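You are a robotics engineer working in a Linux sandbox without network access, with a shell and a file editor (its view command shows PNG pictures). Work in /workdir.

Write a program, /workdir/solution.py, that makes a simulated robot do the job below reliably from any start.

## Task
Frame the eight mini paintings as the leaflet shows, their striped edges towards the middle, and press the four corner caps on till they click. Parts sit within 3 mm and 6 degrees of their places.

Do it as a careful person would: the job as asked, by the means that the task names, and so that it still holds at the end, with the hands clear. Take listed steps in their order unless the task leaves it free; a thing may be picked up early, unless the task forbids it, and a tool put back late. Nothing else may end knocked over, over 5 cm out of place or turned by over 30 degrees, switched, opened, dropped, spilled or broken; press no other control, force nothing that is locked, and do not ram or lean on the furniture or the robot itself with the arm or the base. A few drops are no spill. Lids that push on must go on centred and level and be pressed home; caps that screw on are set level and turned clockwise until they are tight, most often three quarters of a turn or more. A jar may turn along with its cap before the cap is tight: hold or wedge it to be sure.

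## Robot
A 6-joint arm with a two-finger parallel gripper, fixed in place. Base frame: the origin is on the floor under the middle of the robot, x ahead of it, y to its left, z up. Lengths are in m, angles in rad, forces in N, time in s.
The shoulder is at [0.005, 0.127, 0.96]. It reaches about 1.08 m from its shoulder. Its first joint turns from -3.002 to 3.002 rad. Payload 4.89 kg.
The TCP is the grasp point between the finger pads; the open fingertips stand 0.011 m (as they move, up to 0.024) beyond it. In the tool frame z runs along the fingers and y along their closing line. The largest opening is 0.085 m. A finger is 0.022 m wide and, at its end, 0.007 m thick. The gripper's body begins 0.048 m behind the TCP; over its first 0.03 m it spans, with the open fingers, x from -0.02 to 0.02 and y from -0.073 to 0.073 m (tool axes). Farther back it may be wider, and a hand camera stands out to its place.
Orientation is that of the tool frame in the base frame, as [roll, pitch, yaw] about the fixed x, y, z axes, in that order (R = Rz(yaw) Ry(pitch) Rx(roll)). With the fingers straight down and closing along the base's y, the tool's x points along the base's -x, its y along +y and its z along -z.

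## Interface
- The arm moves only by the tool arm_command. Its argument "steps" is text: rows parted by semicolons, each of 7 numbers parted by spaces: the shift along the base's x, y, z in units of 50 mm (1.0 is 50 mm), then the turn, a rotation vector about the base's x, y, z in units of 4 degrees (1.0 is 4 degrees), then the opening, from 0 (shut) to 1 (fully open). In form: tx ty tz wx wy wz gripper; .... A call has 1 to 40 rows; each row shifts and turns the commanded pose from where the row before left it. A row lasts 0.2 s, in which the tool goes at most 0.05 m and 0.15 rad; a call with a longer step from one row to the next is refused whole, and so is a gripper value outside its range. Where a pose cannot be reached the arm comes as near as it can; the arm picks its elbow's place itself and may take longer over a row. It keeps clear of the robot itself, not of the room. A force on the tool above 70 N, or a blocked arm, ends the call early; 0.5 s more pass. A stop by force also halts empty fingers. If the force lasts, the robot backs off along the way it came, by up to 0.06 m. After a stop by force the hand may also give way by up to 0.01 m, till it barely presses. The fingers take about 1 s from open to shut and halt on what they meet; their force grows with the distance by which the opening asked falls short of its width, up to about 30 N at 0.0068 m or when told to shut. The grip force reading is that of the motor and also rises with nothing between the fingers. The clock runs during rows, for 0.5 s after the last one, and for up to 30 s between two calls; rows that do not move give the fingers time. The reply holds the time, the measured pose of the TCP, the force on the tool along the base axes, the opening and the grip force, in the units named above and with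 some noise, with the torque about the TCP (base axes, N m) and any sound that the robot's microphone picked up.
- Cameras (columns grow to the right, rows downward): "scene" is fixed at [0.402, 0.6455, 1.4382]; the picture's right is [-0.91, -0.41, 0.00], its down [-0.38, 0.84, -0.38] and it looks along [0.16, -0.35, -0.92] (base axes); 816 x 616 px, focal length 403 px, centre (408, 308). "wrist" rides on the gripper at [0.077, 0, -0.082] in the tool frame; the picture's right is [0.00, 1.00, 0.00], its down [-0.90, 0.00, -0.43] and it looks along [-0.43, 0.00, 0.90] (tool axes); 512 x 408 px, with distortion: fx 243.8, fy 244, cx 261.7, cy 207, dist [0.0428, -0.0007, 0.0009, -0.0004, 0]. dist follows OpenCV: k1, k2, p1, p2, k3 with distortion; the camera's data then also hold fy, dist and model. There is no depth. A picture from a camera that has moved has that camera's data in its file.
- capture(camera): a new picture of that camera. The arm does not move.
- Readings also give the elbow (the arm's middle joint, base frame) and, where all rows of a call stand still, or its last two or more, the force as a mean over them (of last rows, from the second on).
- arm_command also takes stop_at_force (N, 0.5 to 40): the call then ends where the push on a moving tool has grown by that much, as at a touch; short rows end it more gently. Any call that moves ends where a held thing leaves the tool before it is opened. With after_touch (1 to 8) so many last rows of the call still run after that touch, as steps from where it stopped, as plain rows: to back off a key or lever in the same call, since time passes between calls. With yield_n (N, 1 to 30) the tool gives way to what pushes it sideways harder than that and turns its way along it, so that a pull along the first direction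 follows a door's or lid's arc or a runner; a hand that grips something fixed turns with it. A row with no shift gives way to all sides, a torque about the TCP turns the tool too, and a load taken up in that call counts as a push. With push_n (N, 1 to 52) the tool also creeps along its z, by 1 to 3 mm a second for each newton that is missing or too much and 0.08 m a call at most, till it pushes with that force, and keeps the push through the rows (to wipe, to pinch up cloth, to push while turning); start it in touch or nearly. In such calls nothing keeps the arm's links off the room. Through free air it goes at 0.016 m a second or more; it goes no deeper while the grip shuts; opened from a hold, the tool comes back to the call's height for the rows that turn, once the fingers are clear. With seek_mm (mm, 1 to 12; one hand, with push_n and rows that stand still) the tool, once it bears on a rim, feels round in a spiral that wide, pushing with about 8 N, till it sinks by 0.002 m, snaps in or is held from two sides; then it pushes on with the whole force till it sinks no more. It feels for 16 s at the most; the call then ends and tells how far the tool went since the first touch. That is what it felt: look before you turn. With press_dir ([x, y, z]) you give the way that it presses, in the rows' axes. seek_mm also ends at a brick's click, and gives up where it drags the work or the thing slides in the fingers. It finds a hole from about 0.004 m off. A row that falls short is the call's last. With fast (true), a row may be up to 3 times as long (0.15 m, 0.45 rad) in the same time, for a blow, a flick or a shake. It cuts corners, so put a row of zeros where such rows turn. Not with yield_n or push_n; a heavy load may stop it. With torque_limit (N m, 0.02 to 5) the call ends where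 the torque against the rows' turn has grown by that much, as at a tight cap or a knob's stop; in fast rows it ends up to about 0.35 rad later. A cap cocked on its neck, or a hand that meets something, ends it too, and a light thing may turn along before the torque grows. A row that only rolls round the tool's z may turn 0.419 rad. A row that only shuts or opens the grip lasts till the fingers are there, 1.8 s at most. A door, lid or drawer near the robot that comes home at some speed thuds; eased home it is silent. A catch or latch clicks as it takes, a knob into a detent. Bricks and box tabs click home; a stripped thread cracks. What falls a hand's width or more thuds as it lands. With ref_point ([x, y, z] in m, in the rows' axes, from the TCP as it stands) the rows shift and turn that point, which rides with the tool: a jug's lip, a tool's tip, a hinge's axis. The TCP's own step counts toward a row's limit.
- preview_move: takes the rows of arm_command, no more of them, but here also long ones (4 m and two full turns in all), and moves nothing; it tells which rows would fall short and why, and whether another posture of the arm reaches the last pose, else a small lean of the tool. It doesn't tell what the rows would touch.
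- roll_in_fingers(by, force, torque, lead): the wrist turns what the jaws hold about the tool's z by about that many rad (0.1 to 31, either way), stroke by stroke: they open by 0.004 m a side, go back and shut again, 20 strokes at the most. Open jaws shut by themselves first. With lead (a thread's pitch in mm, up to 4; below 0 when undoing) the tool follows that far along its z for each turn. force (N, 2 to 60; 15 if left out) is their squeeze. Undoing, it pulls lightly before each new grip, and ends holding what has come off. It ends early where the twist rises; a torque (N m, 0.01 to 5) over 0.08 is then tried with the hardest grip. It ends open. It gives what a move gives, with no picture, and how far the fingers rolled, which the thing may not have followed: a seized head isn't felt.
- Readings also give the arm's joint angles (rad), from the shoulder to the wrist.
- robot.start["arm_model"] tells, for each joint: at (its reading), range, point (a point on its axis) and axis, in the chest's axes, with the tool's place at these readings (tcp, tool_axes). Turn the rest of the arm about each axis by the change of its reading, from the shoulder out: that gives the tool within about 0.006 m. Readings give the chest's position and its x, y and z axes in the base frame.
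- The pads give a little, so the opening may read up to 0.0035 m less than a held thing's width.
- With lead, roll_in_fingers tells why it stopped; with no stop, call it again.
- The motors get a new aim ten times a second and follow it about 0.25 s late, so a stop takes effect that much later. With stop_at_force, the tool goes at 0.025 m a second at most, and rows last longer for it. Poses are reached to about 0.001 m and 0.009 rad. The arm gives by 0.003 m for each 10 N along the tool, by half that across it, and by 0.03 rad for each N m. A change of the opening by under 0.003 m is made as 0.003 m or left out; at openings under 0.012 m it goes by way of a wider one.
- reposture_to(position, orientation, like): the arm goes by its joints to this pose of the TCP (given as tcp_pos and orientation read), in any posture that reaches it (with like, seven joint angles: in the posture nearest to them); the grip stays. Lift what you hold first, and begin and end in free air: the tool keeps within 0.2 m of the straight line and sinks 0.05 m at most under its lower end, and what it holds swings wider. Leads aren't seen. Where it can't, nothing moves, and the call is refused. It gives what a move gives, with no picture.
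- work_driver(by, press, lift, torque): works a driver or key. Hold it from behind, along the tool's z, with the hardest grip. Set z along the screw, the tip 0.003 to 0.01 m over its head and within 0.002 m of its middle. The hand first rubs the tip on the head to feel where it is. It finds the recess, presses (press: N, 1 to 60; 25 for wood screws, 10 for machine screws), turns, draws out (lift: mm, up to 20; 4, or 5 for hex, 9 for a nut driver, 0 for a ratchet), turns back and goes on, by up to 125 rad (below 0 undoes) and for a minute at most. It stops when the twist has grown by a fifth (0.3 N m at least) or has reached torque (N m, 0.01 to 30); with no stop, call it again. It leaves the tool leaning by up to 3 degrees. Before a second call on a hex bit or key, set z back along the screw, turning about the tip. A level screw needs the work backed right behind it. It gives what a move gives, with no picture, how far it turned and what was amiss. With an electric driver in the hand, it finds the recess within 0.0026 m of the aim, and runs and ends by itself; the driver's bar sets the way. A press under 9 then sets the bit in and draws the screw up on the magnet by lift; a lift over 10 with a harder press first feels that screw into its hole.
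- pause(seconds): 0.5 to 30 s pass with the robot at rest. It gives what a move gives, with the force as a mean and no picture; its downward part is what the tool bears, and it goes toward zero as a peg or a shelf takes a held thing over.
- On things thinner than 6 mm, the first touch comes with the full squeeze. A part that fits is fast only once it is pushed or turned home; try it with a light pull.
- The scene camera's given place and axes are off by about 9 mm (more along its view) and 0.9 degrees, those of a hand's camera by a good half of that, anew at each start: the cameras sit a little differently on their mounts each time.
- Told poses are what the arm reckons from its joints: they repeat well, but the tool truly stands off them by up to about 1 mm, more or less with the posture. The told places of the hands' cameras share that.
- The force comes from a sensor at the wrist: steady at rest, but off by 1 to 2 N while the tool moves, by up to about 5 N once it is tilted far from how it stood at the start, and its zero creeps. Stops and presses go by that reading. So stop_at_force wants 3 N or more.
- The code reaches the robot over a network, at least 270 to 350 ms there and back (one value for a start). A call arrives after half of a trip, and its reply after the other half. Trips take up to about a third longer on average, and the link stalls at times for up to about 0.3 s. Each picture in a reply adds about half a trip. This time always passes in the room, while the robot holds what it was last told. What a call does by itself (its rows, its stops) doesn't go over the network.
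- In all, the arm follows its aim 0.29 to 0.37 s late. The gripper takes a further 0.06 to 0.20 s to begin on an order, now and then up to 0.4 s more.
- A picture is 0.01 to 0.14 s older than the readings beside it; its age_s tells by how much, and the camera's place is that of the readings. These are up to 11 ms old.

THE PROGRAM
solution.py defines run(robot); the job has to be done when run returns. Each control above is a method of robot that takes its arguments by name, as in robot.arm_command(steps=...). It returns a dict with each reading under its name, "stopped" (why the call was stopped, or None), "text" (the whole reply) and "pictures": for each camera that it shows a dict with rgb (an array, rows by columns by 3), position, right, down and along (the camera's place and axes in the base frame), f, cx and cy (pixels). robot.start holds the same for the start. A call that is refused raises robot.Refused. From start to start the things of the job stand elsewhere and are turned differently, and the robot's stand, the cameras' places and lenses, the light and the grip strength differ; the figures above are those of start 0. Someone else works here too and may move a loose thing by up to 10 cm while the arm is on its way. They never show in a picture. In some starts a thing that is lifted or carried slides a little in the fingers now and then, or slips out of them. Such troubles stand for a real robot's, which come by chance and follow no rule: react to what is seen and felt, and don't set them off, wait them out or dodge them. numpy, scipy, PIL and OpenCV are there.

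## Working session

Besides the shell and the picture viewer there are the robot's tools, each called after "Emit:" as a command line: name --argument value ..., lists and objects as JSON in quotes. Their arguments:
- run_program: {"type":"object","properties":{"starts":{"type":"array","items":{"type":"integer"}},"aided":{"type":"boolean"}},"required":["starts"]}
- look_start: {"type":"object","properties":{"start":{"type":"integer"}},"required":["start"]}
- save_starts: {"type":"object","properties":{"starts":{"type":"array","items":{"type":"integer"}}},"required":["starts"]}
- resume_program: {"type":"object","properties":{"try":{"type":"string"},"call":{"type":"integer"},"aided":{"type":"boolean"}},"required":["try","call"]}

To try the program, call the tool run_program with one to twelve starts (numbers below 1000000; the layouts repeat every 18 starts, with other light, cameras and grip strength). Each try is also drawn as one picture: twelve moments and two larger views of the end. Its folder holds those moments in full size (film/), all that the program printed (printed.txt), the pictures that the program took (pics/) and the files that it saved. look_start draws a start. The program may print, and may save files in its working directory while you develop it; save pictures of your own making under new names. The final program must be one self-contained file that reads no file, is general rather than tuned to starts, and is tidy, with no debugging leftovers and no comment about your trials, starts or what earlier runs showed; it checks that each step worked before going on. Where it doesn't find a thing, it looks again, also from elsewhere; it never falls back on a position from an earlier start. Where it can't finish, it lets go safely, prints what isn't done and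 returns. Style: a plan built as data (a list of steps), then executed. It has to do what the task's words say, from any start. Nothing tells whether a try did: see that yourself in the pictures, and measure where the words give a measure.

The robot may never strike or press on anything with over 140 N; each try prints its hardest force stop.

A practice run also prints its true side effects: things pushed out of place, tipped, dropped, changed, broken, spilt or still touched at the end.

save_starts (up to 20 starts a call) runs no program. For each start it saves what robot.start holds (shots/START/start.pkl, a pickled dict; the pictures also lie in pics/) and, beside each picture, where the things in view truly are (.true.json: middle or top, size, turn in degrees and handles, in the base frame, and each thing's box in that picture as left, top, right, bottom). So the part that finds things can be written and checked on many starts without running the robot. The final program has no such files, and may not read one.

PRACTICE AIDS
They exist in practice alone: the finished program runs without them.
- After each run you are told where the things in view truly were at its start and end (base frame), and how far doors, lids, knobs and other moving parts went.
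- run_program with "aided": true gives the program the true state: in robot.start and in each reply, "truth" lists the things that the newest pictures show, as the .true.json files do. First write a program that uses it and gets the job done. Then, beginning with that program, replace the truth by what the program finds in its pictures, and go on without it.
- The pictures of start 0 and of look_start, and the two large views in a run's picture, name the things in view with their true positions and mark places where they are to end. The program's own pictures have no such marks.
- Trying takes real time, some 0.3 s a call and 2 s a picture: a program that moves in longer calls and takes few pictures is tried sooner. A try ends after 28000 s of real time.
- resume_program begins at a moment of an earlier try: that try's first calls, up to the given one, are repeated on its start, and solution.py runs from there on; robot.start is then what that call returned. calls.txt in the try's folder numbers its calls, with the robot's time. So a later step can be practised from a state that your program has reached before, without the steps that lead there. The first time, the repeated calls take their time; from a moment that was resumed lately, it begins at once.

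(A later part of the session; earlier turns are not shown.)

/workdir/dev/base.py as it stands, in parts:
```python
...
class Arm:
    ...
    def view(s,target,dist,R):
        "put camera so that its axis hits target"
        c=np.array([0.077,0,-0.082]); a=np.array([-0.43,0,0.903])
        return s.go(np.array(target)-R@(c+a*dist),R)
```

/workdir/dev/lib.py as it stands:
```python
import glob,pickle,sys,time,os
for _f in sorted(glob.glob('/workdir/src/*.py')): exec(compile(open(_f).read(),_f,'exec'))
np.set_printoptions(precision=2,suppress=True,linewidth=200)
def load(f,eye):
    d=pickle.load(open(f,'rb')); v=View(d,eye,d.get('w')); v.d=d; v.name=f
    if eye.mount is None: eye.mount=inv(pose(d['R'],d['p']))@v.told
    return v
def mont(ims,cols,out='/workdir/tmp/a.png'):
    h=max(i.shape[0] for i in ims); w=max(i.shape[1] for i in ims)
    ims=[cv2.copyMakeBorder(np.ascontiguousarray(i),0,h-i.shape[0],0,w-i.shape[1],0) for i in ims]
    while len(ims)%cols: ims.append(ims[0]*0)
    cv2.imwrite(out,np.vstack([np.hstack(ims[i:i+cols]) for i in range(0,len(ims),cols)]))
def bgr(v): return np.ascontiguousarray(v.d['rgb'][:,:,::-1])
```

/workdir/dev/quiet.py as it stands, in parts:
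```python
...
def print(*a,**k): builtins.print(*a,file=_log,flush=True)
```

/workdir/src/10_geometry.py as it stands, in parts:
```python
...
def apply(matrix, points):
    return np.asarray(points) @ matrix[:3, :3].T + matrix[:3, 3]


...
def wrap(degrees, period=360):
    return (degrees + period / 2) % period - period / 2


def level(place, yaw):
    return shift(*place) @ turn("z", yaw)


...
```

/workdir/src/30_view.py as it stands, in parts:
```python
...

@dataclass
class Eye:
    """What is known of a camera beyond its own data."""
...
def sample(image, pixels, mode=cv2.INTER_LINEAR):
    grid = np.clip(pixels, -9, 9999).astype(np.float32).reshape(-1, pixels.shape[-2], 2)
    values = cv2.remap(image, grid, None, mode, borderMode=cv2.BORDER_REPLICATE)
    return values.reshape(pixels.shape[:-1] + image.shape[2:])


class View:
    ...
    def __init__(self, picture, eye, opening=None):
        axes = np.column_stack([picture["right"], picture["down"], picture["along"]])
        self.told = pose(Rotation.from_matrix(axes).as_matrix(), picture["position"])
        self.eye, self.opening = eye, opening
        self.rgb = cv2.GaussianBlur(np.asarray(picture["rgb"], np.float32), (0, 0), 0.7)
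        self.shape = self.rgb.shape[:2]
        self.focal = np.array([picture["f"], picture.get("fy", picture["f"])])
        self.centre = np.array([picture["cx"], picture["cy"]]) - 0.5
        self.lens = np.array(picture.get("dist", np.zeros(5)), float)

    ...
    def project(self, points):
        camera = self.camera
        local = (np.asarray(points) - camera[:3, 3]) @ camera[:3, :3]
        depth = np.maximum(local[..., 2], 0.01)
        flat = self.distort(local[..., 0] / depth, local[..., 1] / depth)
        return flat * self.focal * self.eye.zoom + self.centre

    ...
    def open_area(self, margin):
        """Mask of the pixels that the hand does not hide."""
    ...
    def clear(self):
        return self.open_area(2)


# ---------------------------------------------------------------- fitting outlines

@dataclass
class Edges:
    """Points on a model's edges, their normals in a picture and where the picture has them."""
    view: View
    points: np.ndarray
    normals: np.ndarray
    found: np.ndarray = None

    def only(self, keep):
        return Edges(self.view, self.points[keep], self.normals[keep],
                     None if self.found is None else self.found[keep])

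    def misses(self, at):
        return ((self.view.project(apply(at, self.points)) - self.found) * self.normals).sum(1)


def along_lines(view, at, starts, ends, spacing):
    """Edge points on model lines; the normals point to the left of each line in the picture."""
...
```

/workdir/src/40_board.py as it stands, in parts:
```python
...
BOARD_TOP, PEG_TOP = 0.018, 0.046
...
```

```bash
cd /workdir; cat >> dev/lib.py <<'E'
NAMES='blue teal green yellow purple pink red orange'.split()
def dataset(s):
    fix,mount,zoom,B=pickle.load(open(f'/workdir/data/cal{s}.pk','rb'))
    return Eye(fix,mount,zoom),B,pickle.load(open(f'/workdir/data/{s}/truth.pkl','rb'))
def col(v,X):
    uv=v.project(X); ok=sample(v.clear,uv,cv2.INTER_NEAREST)>0
    return sample(v.rgb,uv)[ok]
E
cat > tmp/t.py <<'E'
exec(open('/workdir/dev/lib.py').read())
rng=np.random.default_rng(0); ims=[]
for s in range(18):
    e,B,T=dataset(s); out=[]
    for n in ('k0','k1','o1','o5'):
        v=load(f'/workdir/data/{s}/{n}.pkl',e)
        X=np.vstack([np.array(p)+np.c_[rng.uniform(-.009,.009,(30,2)),np.full(30,.028)] for p in PAD_PLACES])
        c=col(v,apply(B,X)); d=col(v,apply(B,X+[0,0.033,-0.01]))
        out.append('%s %s'%(np.median(c,0).astype(int),np.median(d,0).astype(int) if n=='k0' else ''))
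    print(s,*out)
    if s in (0,2,5,7,10,13,16,17):
      for j in range(1,9):
        v=load(f'/workdir/data/{s}/t{j}_0.pkl',e); u=v.project(np.array(T[j]['centre'])).astype(int)
        ims.append(cv2.resize(bgr(v)[u[1]-55:u[1]+55,u[0]-55:u[0]+55],None,fx=1.5,fy=1.5,interpolation=cv2.INTER_CUBIC))
      for j in range(13,16):
        v=load(f'/workdir/data/{s}/t{j}_0.pkl',e); u=v.project(np.array(T[j]['centre'])).astype(int)
        ims.append(cv2.resize(bgr(v)[u[1]-22:u[1]+22,u[0]-22:u[0]+22],None,fx=3.75,fy=3.75,interpolation=cv2.INTER_CUBIC))
mont(ims,11)
E
python3 tmp/t.py
```

```text
0 [202 173 121] [66 68 70] [210 180 125]  [214 187 130]  [195 170 121] 
1 [209 174 122] [72 72 75] [209 174 117]  [207 173 120]  [186 157 115] 
2 [247 194 119] [90 82 75] [241 189 117]  [238 186 114]  [230 183 118] 
3 [232 197 128] [78 78 75] [234 196 126]  [248 210 137]  [236 202 137] 
4 [215 174 116] [70 68 66] [211 171 111]  [221 179 116]  [239 196 135] 
5 [244 189 115] [88 80 72] [236 186 115]  [251 198 122]  [219 173 111] 
6 [204 161  95] [68 63 56] [190 149  88]  [195 153  90]  [210 167 103] 
7 [231 186 122] [79 75 72] [207 166 107]  [227 183 119]  [238 193 129] 
8 [218 168 105] [73 67 62] [233 180 111]  [249 195 123]  [240 188 123] 
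9 [223 187 133] [75 74 77] [217 183 130]  [221 187 133]  [227 193 138] 
10 [170 143  91] [58 58 56] [167 139  90]  [173 145  93]  [172 147  98] 
11 [183 150  97] [62 61 59] [183 150  97]  [185 152  99]  [190 159 110] 
12 [213 175 115] [71 70 69] [213 173 111]  [228 187 122]  [229 191 130] 
13 [241 190 115] [81 76 68] [216 172 101]  [226 179 106]  [225 180 112] 
14 [196 153  99] [63 59 57] [220 171 111]  [195 152  97]  [190 149  99] 
15 [230 180 119] [81 76 73] [214 168 109]  [236 186 123]  [234 188 131] 
16 [201 155  91] [65 59 51] [191 146  86]  [198 152  88]  [194 151  91] 
17 [222 163  98] [73 64 57] [221 163  97]  [242 180 108]  [218 162 100] 
```

View /workdir/tmp/a.png

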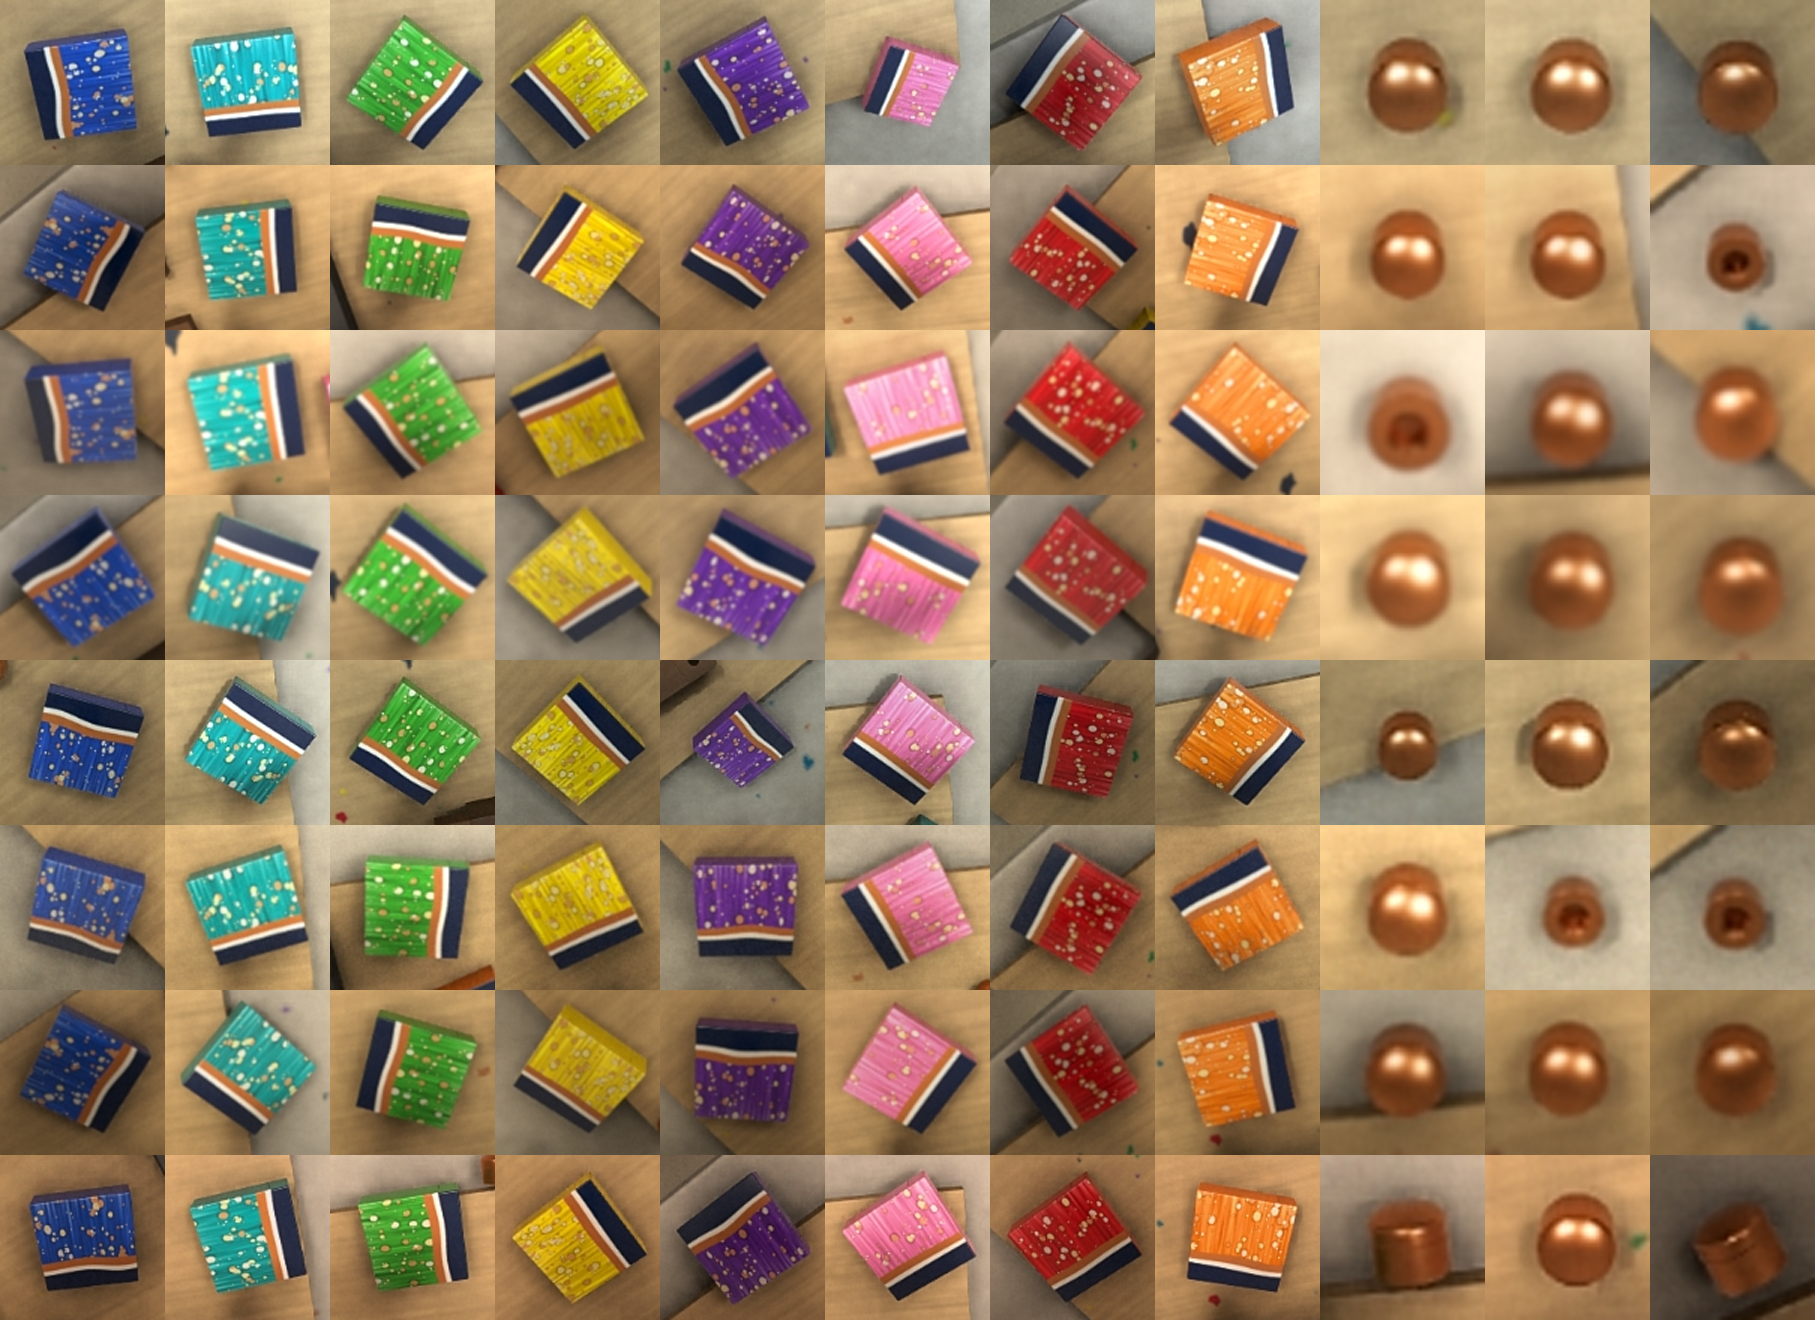

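```bash
cd /workdir; cat > tmp/t.py <<'E'
exec(open('/workdir/dev/lib.py').read())
rng=np.random.default_rng(0); C={}
for s in range(18):
    e,B,T=dataset(s)
    X=np.vstack([np.array(p)+np.c_[rng.uniform(-.009,.009,(30,2)),np.full(30,.028)] for p in PAD_PLACES])
    d=np.vstack([col(load(f'/workdir/data/{s}/k{i}.pkl',e),apply(B,X+[0,0.033,-0.01])) for i in range(4)]).mean(0); bal=d.mean()/d
    for j,t in enumerate(T):
        if j==0: continue
        for k in (0,1):
            v=load(f'/workdir/data/{s}/t{j}_{k}.pkl',e); P=level(t['centre'],t['yaw'])
            def add(n,X): C.setdefault(n,[]).append(col(v,apply(P,X))*bal)
            U=lambda a,b,z,n=25: np.c_[rng.uniform(*a,n),rng.uniform(*b,n),np.full(n,z)]
            if j<9:
                add(NAMES[j-1],U((-.02,.02),(0,.02),.008)); 
                if t['tilt']==0: add('navy',U((-.02,.02),(-.022,-.019),.008))
            elif j<13:
                if t['tilt']==0: add('rail',U((-.07,.07),(-.007,.007),.01))
                if j==9 and s not in(9,12): add('mat',U((-.13,.13),(.019,.03),-.01,100))
                if j==11: add('table',U((-.13,.13),(.045,.06),-.019,100))
            else: add('cap',U((-.005,.005),(-.005,.005),.004,60))
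            C.setdefault('plate',[]).append(col(v,apply(B,X[::10]+[0,0.033,-0.01]))*bal)
im=np.full((900,1100,3),255,np.uint8)
pal=dict(blue=(255,0,0),teal=(200,200,0),green=(0,170,0),yellow=(0,220,220),purple=(160,0,130),pink=(200,120,255),red=(0,0,255),orange=(0,140,255),navy=(60,0,0),rail=(0,0,0),cap=(0,60,140),mat=(120,180,180),table=(160,160,160),plate=(0,255,0))
for n,c in pal.items():
    x=np.vstack(C[n]); S=x.sum(1); a=(x[:,0]-x[:,1])/S; b=(x[:,1]-x[:,2])/S
    hsv=cv2.cvtColor((x[None]/255).astype(np.float32),cv2.COLOR_RGB2HSV)[0]; h=wrap(hsv[:,0]) if n in('red','cap','rail') else hsv[:,0]
    q=[2,15,50,85,98]
    print('%7s'%n,'h',np.percentile(h,q).astype(int),'s',np.percentile(hsv[:,1],q),'v',np.percentile(hsv[:,2],q),'a',np.percentile(a,q),'b',np.percentile(b,q))
    for p,q in list(zip(a,b))[::max(1,len(a)//1500)]: cv2.circle(im,(int(500+p*750),int(420-q*750)),1,c,-1)
cv2.imwrite('/workdir/tmp/a.png',im)
E
python3 tmp/t.py
```

```text
   blue h [219 222 224 226 258] s [0.11 0.4  0.69 0.79 0.84] v [0.33 0.42 0.51 0.63 0.73] a [-0.16 -0.13 -0.1  -0.04  0.02] b [-0.38 -0.35 -0.29 -0.14 -0.01]
   teal h [105 166 181 183 185] s [0.16 0.32 0.64 0.81 0.86] v [0.49 0.58 0.7  0.81 0.91] a [-0.39 -0.36 -0.27 -0.12 -0.04] b [-0.03 -0.02 -0.01  0.03  0.06]
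  green h [ 81 102 112 115 119] s [0.22 0.38 0.55 0.66 0.69] v [0.44 0.53 0.66 0.77 0.88] a [-0.37 -0.33 -0.23 -0.12 -0.05] b [0.09 0.16 0.27 0.38 0.41]
 yellow h [46 51 52 53 55] s [0.49 0.68 0.87 0.96 0.99] v [0.53 0.6  0.72 0.84 0.91] a [0.02 0.04 0.05 0.06 0.08] b [0.17 0.26 0.37 0.44 0.47]
 purple h [ 10  24 226 281 349] s [0.02 0.19 0.47 0.63 0.7 ] v [0.16 0.22 0.47 0.63 0.8 ] a [-0.09 -0.04  0.11  0.18  0.21] b [-0.35 -0.29 -0.11  0.05  0.12]
   pink h [  9  23 226 331 353] s [0.02 0.13 0.33 0.48 0.62] v [0.22 0.42 0.82 0.94 1.04] a [-0.05 -0.02  0.09  0.19  0.22] b [-0.18 -0.1  -0.04  0.05  0.12]
    red h [-143 -134    2   24   37] s [0.02 0.13 0.61 0.82 0.89] v [0.16 0.26 0.54 0.68 0.84] a [-0.09 -0.02  0.19  0.58  0.72] b [-0.23 -0.07  0.01  0.1   0.14]
 orange h [ 21  24  29 225 231] s [0.03 0.12 0.49 0.71 0.87] v [0.25 0.43 0.84 0.94 1.  ] a [-0.05 -0.02  0.1   0.21  0.27] b [-0.19 -0.06  0.09  0.18  0.25]
   navy h [  1  33 225 307 359] s [0.14 0.31 0.5  0.67 0.82] v [0.15 0.22 0.41 0.89 0.98] a [-0.1  -0.06 -0.02  0.18  0.55] b [-0.3  -0.22 -0.14  0.01  0.21]
   rail h [23 24 25 26 27] s [0.28 0.35 0.41 0.46 0.49] v [0.27 0.31 0.37 0.45 0.51] a [0.07 0.08 0.1  0.11 0.12] b [0.04 0.06 0.08 0.09 0.1 ]
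    cap h [20 23 24 28 50] s [0.12 0.41 0.7  0.73 0.87] v [0.28 0.4  0.52 0.85 0.97] a [0.01 0.09 0.22 0.24 0.37] b [0.03 0.08 0.15 0.16 0.2 ]
    mat h [33 34 35 36 38] s [0.36 0.37 0.38 0.4  0.42] v [0.36 0.41 0.5  0.59 0.68] a [0.05 0.06 0.06 0.07 0.08] b [0.09 0.09 0.09 0.1  0.1 ]
  table h [38 42 45 50 54] s [0.06 0.07 0.09 0.1  0.11] v [0.4  0.49 0.58 0.67 0.75] a [0.   0.   0.01 0.01 0.01] b [0.02 0.02 0.02 0.03 0.03]
  plate h [ 11  36 181 258 345] s [0.   0.01 0.01 0.04 0.38] v [0.13 0.19 0.27 0.33 0.66] a [-0.01 -0.    0.    0.01  0.06] b [-0.01 -0.   -0.    0.01  0.1 ]
```

View /workdir/tmp/a.png

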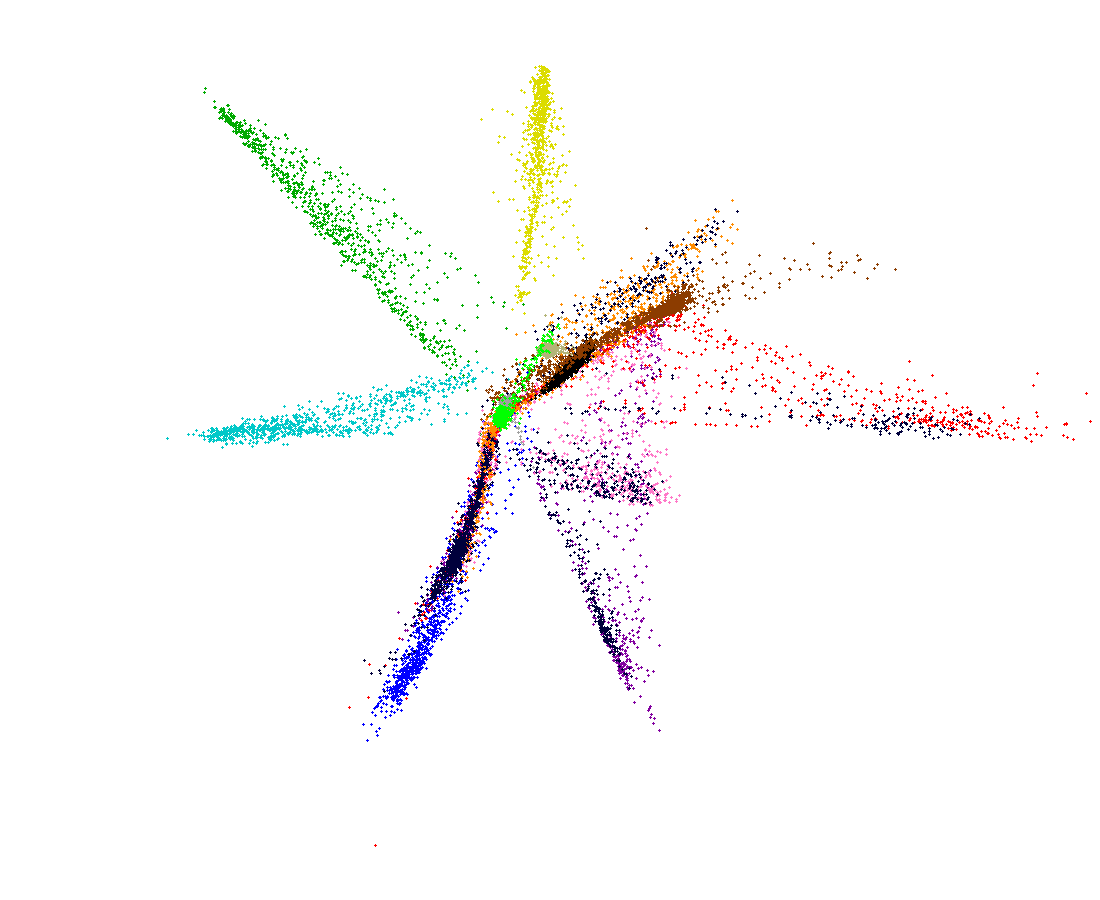

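```bash
cd /workdir; python3 - <<'E'
s=open('src/30_view.py').read()
s=s.replace('''@dataclass
class Eye:''','''# Hue from, hue to, saturation from, saturation to; after balancing on the black board.
COLOURS = {
    "blue": (212, 240, 0.3, 1), "teal": (165, 195, 0.25, 1), "green": (90, 130, 0.25, 1),
    "yellow": (45, 60, 0.45, 1), "purple": (262, 298, 0.25, 1), "pink": (316, 343, 0.2, 1),
    "red": (347, 369, 0.35, 1), "orange": (24, 35, 0.53, 1), "navy": (205, 250, 0.16, 1),
    "rail": (12, 30, 0.2, 0.6), "copper": (10, 29, 0.56, 1), "wood": (30, 42, 0.26, 0.5),
    "grey": (0, 360, 0, 0.17), "dull": (30, 65, 0, 0.3),
}


@dataclass
class Eye:''')
s=s.replace('''        return self.open_area(2)
''','''        return self.open_area(2)

    @cached_property
    def hsv(self):
        return cv2.cvtColor(self.rgb * self.eye.balance / 255, cv2.COLOR_RGB2HSV)

    def shows(self, *colours):
        """An image that is 1 where the picture has one of these colours and 0 elsewhere."""
        if colours not in self.masks:
            hue, saturation = self.hsv[..., 0], self.hsv[..., 1]
            mask = np.zeros(self.shape, bool)
            for first, last, palest, richest in (COLOURS[name] for name in colours):
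                mask |= ((hue - first) % 360 <= last - first) & (saturation >= palest) & (saturation <= richest)
            self.masks[colours] = cv2.GaussianBlur((mask * self.clear).astype(np.float32), (0, 0), 0.8)
        return self.masks[colours]

    def read(self, image, points):
        return sample(image, self.project(points))

    def sees(self, points):
        return sample(self.clear, self.project(points), cv2.INTER_NEAREST) > 0
''')
s=s.replace("self.eye, self.opening = eye, opening","self.eye, self.opening, self.masks = eye, opening, {}")
open('src/30_view.py','w').write(s)
s=open('src/40_board.py').read()
s+='''

def balance_colours(views, board):
    """Sets the camera's white balance so that the bare board is neutral."""
    spots = apply(board, [(x, y, BOARD_TOP) for x in (-0.072, 0.072) for y in np.arange(-0.1, 0.1, 0.002)])
    black = np.vstack([view.read(view.rgb, spots)[view.sees(spots)] for view in views])
    views[0].eye.balance = np.median(black.mean(1, keepdims=True) / (black + 1e-3), 0).astype(np.float32)
'''
open('src/40_board.py','w').write(s)
s=open('dev/lib.py').read()
s=s.replace("    return Eye(fix,mount,zoom),B,","    e=Eye(fix,mount,zoom); balance_colours([load(f'/workdir/data/{s}/k{i}.pkl',e) for i in range(5)],B)\n    return e,B,")
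open('dev/lib.py','w').write(s)
E
cat > tmp/t.py <<'E'
exec(open('/workdir/dev/lib.py').read())
ims=[];L=[]
pal=dict(grey=(160,160,160),dull=(150,160,160),wood=(150,200,200),navy=(90,0,0),blue=(255,0,0),teal=(200,200,0),green=(0,170,0),yellow=(0,255,255),purple=(160,0,130),pink=(200,120,255),red=(0,0,255),orange=(0,140,255),rail=(20,40,70),copper=(0,70,200))
for s in range(18):
    e,B,T=dataset(s)
    v=load(f'/workdir/data/{s}/leaf.pkl',e); L.append(bgr(v)[90:290,90:430][::-1,::-1])
    if s in (2,7,10,12,16,17):
      for n in ('o6','o4'):
        v=load(f'/workdir/data/{s}/{n}.pkl',e); im=np.full(v.shape+(3,),255,np.uint8)
        for k,c in pal.items(): im[v.shows(k)>0.5]=c
        ims.append(im[:380,16:-16])
mont(ims,4); mont(L,6,'/workdir/tmp/b.png')
E
python3 tmp/t.py
```

```text
(no output)
```

View /workdir/tmp/a.png

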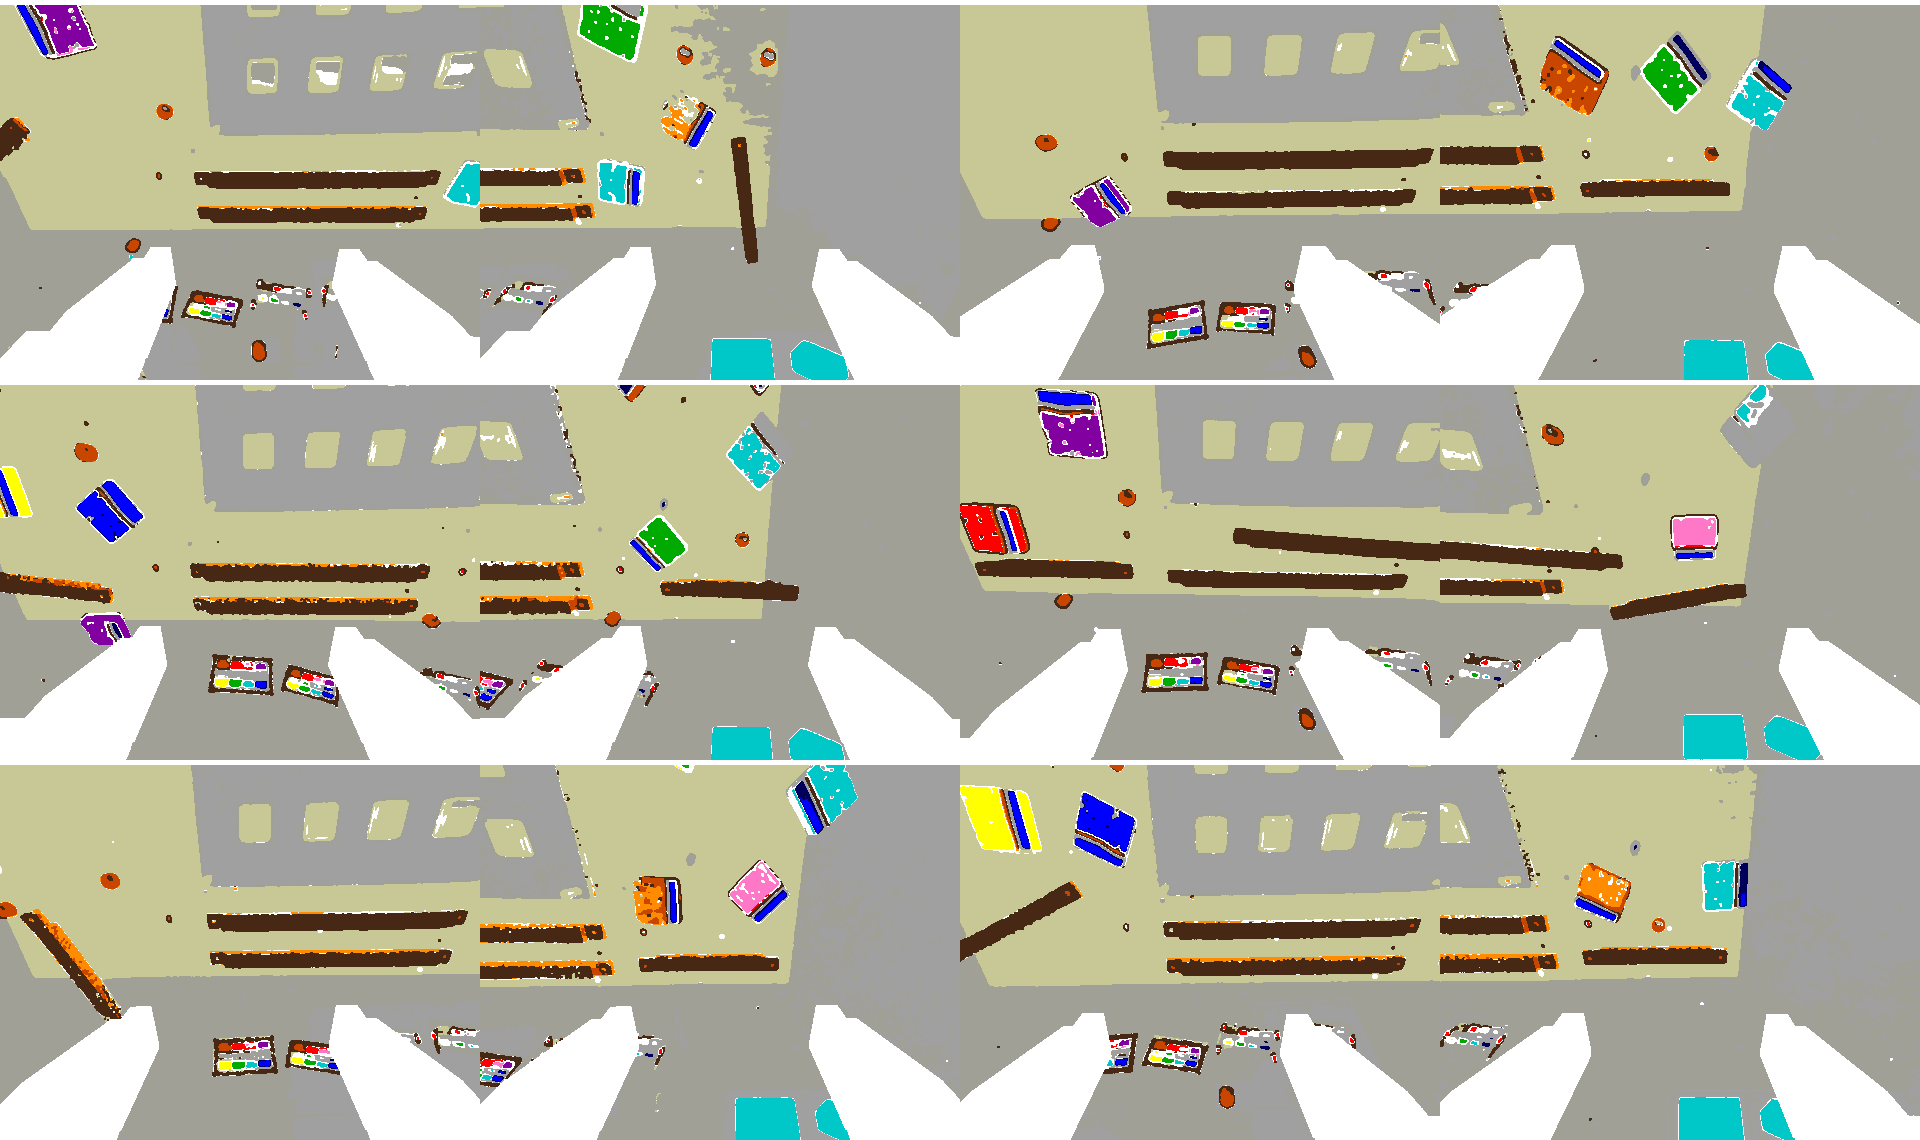

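View /workdir/tmp/b.png

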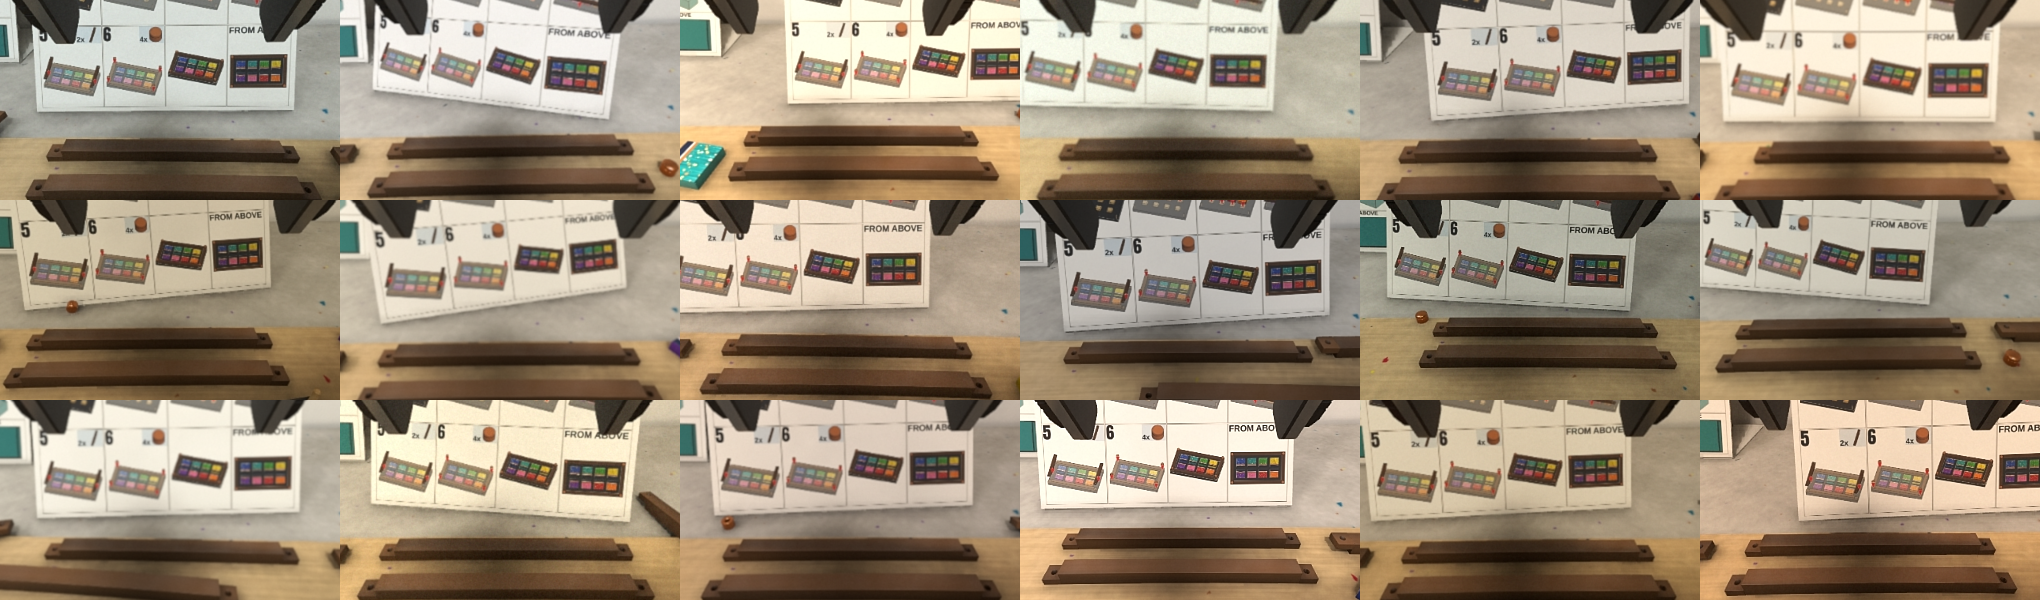

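```bash
cd /workdir && ls -la . src dev runs | head -100 && cat src/10_geometry.py src/20_hand.py
```

```text
.:
total 48
drwxr-xr-x 10 agent agent 4096 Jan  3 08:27 .
drwxr-xr-x 22 root  root  4096 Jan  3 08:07 ..
drwxr-xr-x  2 agent agent 4096 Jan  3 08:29 data
drwxr-xr-x  2 agent agent 4096 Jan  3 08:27 dev
drwxr-xr-x  2 agent agent 4096 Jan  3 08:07 pics
drwxr-xr-x 23 agent agent 4096 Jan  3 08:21 runs
drwxr-xr-x 20 agent agent 4096 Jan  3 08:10 shots
-rw-r--r--  1 agent agent 5174 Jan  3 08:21 solution.py
drwxr-xr-x  2 agent agent 4096 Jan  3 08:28 src
drwxr-xr-x  3 agent agent 4096 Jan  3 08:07 start0
drwxr-xr-x  2 agent agent 4096 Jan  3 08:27 tmp

dev:
total 48
drwxr-xr-x  2 agent agent 4096 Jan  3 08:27 .
drwxr-xr-x 10 agent agent 4096 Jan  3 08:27 ..
-rw-r--r--  1 agent agent 2554 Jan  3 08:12 base.py
-rw-r--r--  1 agent agent  894 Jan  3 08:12 e1.py
-rw-r--r--  1 agent agent 1495 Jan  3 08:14 e2.py
-rw-r--r--  1 agent agent 2108 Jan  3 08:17 e3.py
-rw-r--r--  1 agent agent  412 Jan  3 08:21 e3b.py
-rw-r--r--  1 agent agent 2661 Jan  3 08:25 fitgeo.py
-rw-r--r--  1 agent agent 3017 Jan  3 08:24 g0.py
-rw-r--r--  1 agent agent 1199 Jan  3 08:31 lib.py
-rw-r--r--  1 agent agent  590 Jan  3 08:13 mont.py
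-rw-r--r--  1 agent agent  100 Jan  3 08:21 quiet.py

runs:
total 92
drwxr-xr-x 23 agent agent 4096 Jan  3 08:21 .
drwxr-xr-x 10 agent agent 4096 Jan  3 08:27 ..
drwxr-xr-x  3 agent agent 4096 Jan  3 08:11 002_start1
drwxr-xr-x  4 agent agent 4096 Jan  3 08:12 003_start0
drwxr-xr-x  4 agent agent 4096 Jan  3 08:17 004_start0
drwxr-xr-x  4 agent agent 4096 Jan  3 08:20 005_start0
drwxr-xr-x  4 agent agent 4096 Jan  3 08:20 005_start1
drwxr-xr-x  4 agent agent 4096 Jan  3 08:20 005_start2
drwxr-xr-x  4 agent agent 4096 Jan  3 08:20 005_start3
drwxr-xr-x  4 agent agent 4096 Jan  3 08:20 005_start4
drwxr-xr-x  4 agent agent 4096 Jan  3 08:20 005_start5
drwxr-xr-x  4 agent agent 4096 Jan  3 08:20 005_start6
drwxr-xr-x  4 agent agent 4096 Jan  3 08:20 005_start7
drwxr-xr-x  4 agent agent 4096 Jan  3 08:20 005_start8
drwxr-xr-x  4 agent agent 4096 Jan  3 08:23 006_start10
drwxr-xr-x  4 agent agent 4096 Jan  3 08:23 006_start11
drwxr-xr-x  4 agent agent 4096 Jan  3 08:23 006_start12
drwxr-xr-x  4 agent agent 4096 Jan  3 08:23 006_start13
drwxr-xr-x  4 agent agent 4096 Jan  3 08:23 006_start14
drwxr-xr-x  4 agent agent 4096 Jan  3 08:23 006_start15
drwxr-xr-x  4 agent agent 4096 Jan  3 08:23 006_start16
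drwxr-xr-x  4 agent agent 4096 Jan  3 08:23 006_start17
drwxr-xr-x  4 agent agent 4096 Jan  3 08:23 006_start9

src:
total 32
drwxr-xr-x  2 agent agent  4096 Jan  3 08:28 .
drwxr-xr-x 10 agent agent  4096 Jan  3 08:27 ..
-rw-r--r--  1 agent agent  2137 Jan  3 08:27 10_geometry.py
-rw-r--r--  1 agent agent   937 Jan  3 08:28 20_hand.py
-rw-r--r--  1 agent agent 10061 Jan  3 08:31 30_view.py
-rw-r--r--  1 agent agent  4065 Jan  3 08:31 40_board.py
"""Frames eight mini paintings: paintings on the pads, rails on the pegs, caps pressed on.

Poses are 4 x 4 matrices in the base frame. Lengths are in metres, angles in degrees.
"""
from dataclasses import dataclass, field
from functools import cached_property
from itertools import product

import cv2
import numpy as np
from numpy.linalg import inv, norm
from scipy.spatial.transform import Rotation

MM = 0.001
UP = np.array([0.0, 0.0, 1.0])


class Trouble(Exception):
    """A step did not work out; the message says why."""


# ---------------------------------------------------------------- geometry

def pose(axes=np.eye(3), place=(0, 0, 0)):
    matrix = np.eye(4)
    matrix[:3, :3], matrix[:3, 3] = axes, place
    return matrix


def shift(x=0.0, y=0.0, z=0.0):
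    return pose(place=(x, y, z))


def nudge(step):
    """The pose for a shift and a rotation vector (rad), six numbers in all."""
    return pose(cv2.Rodrigues(np.array(step[3:6], float))[0], step[:3])


def as_step(matrix):
    return np.r_[matrix[:3, 3], Rotation.from_matrix(matrix[:3, :3]).as_rotvec()]


def turn(axis, degrees):
    step = np.zeros(6)
    step[3 + "xyz".index(axis)] = np.radians(degrees)
    return nudge(step)


def apply(matrix, points):
    return np.asarray(points) @ matrix[:3, :3].T + matrix[:3, 3]


def unit(vector):
    return vector / np.maximum(norm(vector, axis=-1, keepdims=True), 1e-12)


def heading(vector):
    return np.degrees(np.arctan2(vector[1], vector[0]))


def angle_between(a, b):
    return np.degrees(np.arccos(np.clip(unit(a) @ unit(b), -1, 1)))


def wrap(degrees, period=360):
    return (degrees + period / 2) % period - period / 2


def level(place, yaw):
    return shift(*place) @ turn("z", yaw)


def box(xs, ys, zs):
    """Corners of a box whose limits are given in millimetres."""
    return np.array(list(product(xs, ys, zs)), float) * MM


def rings(profile, count=16):
    """Corners of a round body from (radius, height) pairs in millimetres."""
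    angles = np.arange(count) * 2 * np.pi / count
    return np.array([(r * np.cos(a), r * np.sin(a), z) for r, z in profile for a in angles]) * MM


# ---------------------------------------------------------------- the hand's shape

WIDEST = 0.085


def tip_depth(opening):
    """How far the fingertips stand beyond the TCP."""
    return np.interp(opening, np.linspace(0, WIDEST, 6), [24.0, 24.2, 23.2, 20.6, 16.9, 10.8]) * MM


def hand_outline(opening):
    """Convex solids, in the tool frame, that cover what the wrist camera sees of the hand."""
    half, tip = opening / 2 / MM, tip_depth(opening) / MM
    knuckle = box((-17, 17), (half + 3, half + 24), (tip - 64, tip - 50))
    finger = [box((-11, 11), (half, half + 7.5), (tip - 38, tip)),
              np.vstack([box((-8, 8), (half + 4, half + 14), (tip - 5,)),
                         box((-13, 13), (half + 1, half + 21), (tip - 52, tip - 40))]),
              np.vstack([knuckle, box((-18, 18), (14, 66), (-90, -72))])]
    return finger + [s * [1, -1, 1] for s in finger] + [box((-30, 32), (-38, 38), (-85, -64))]
```

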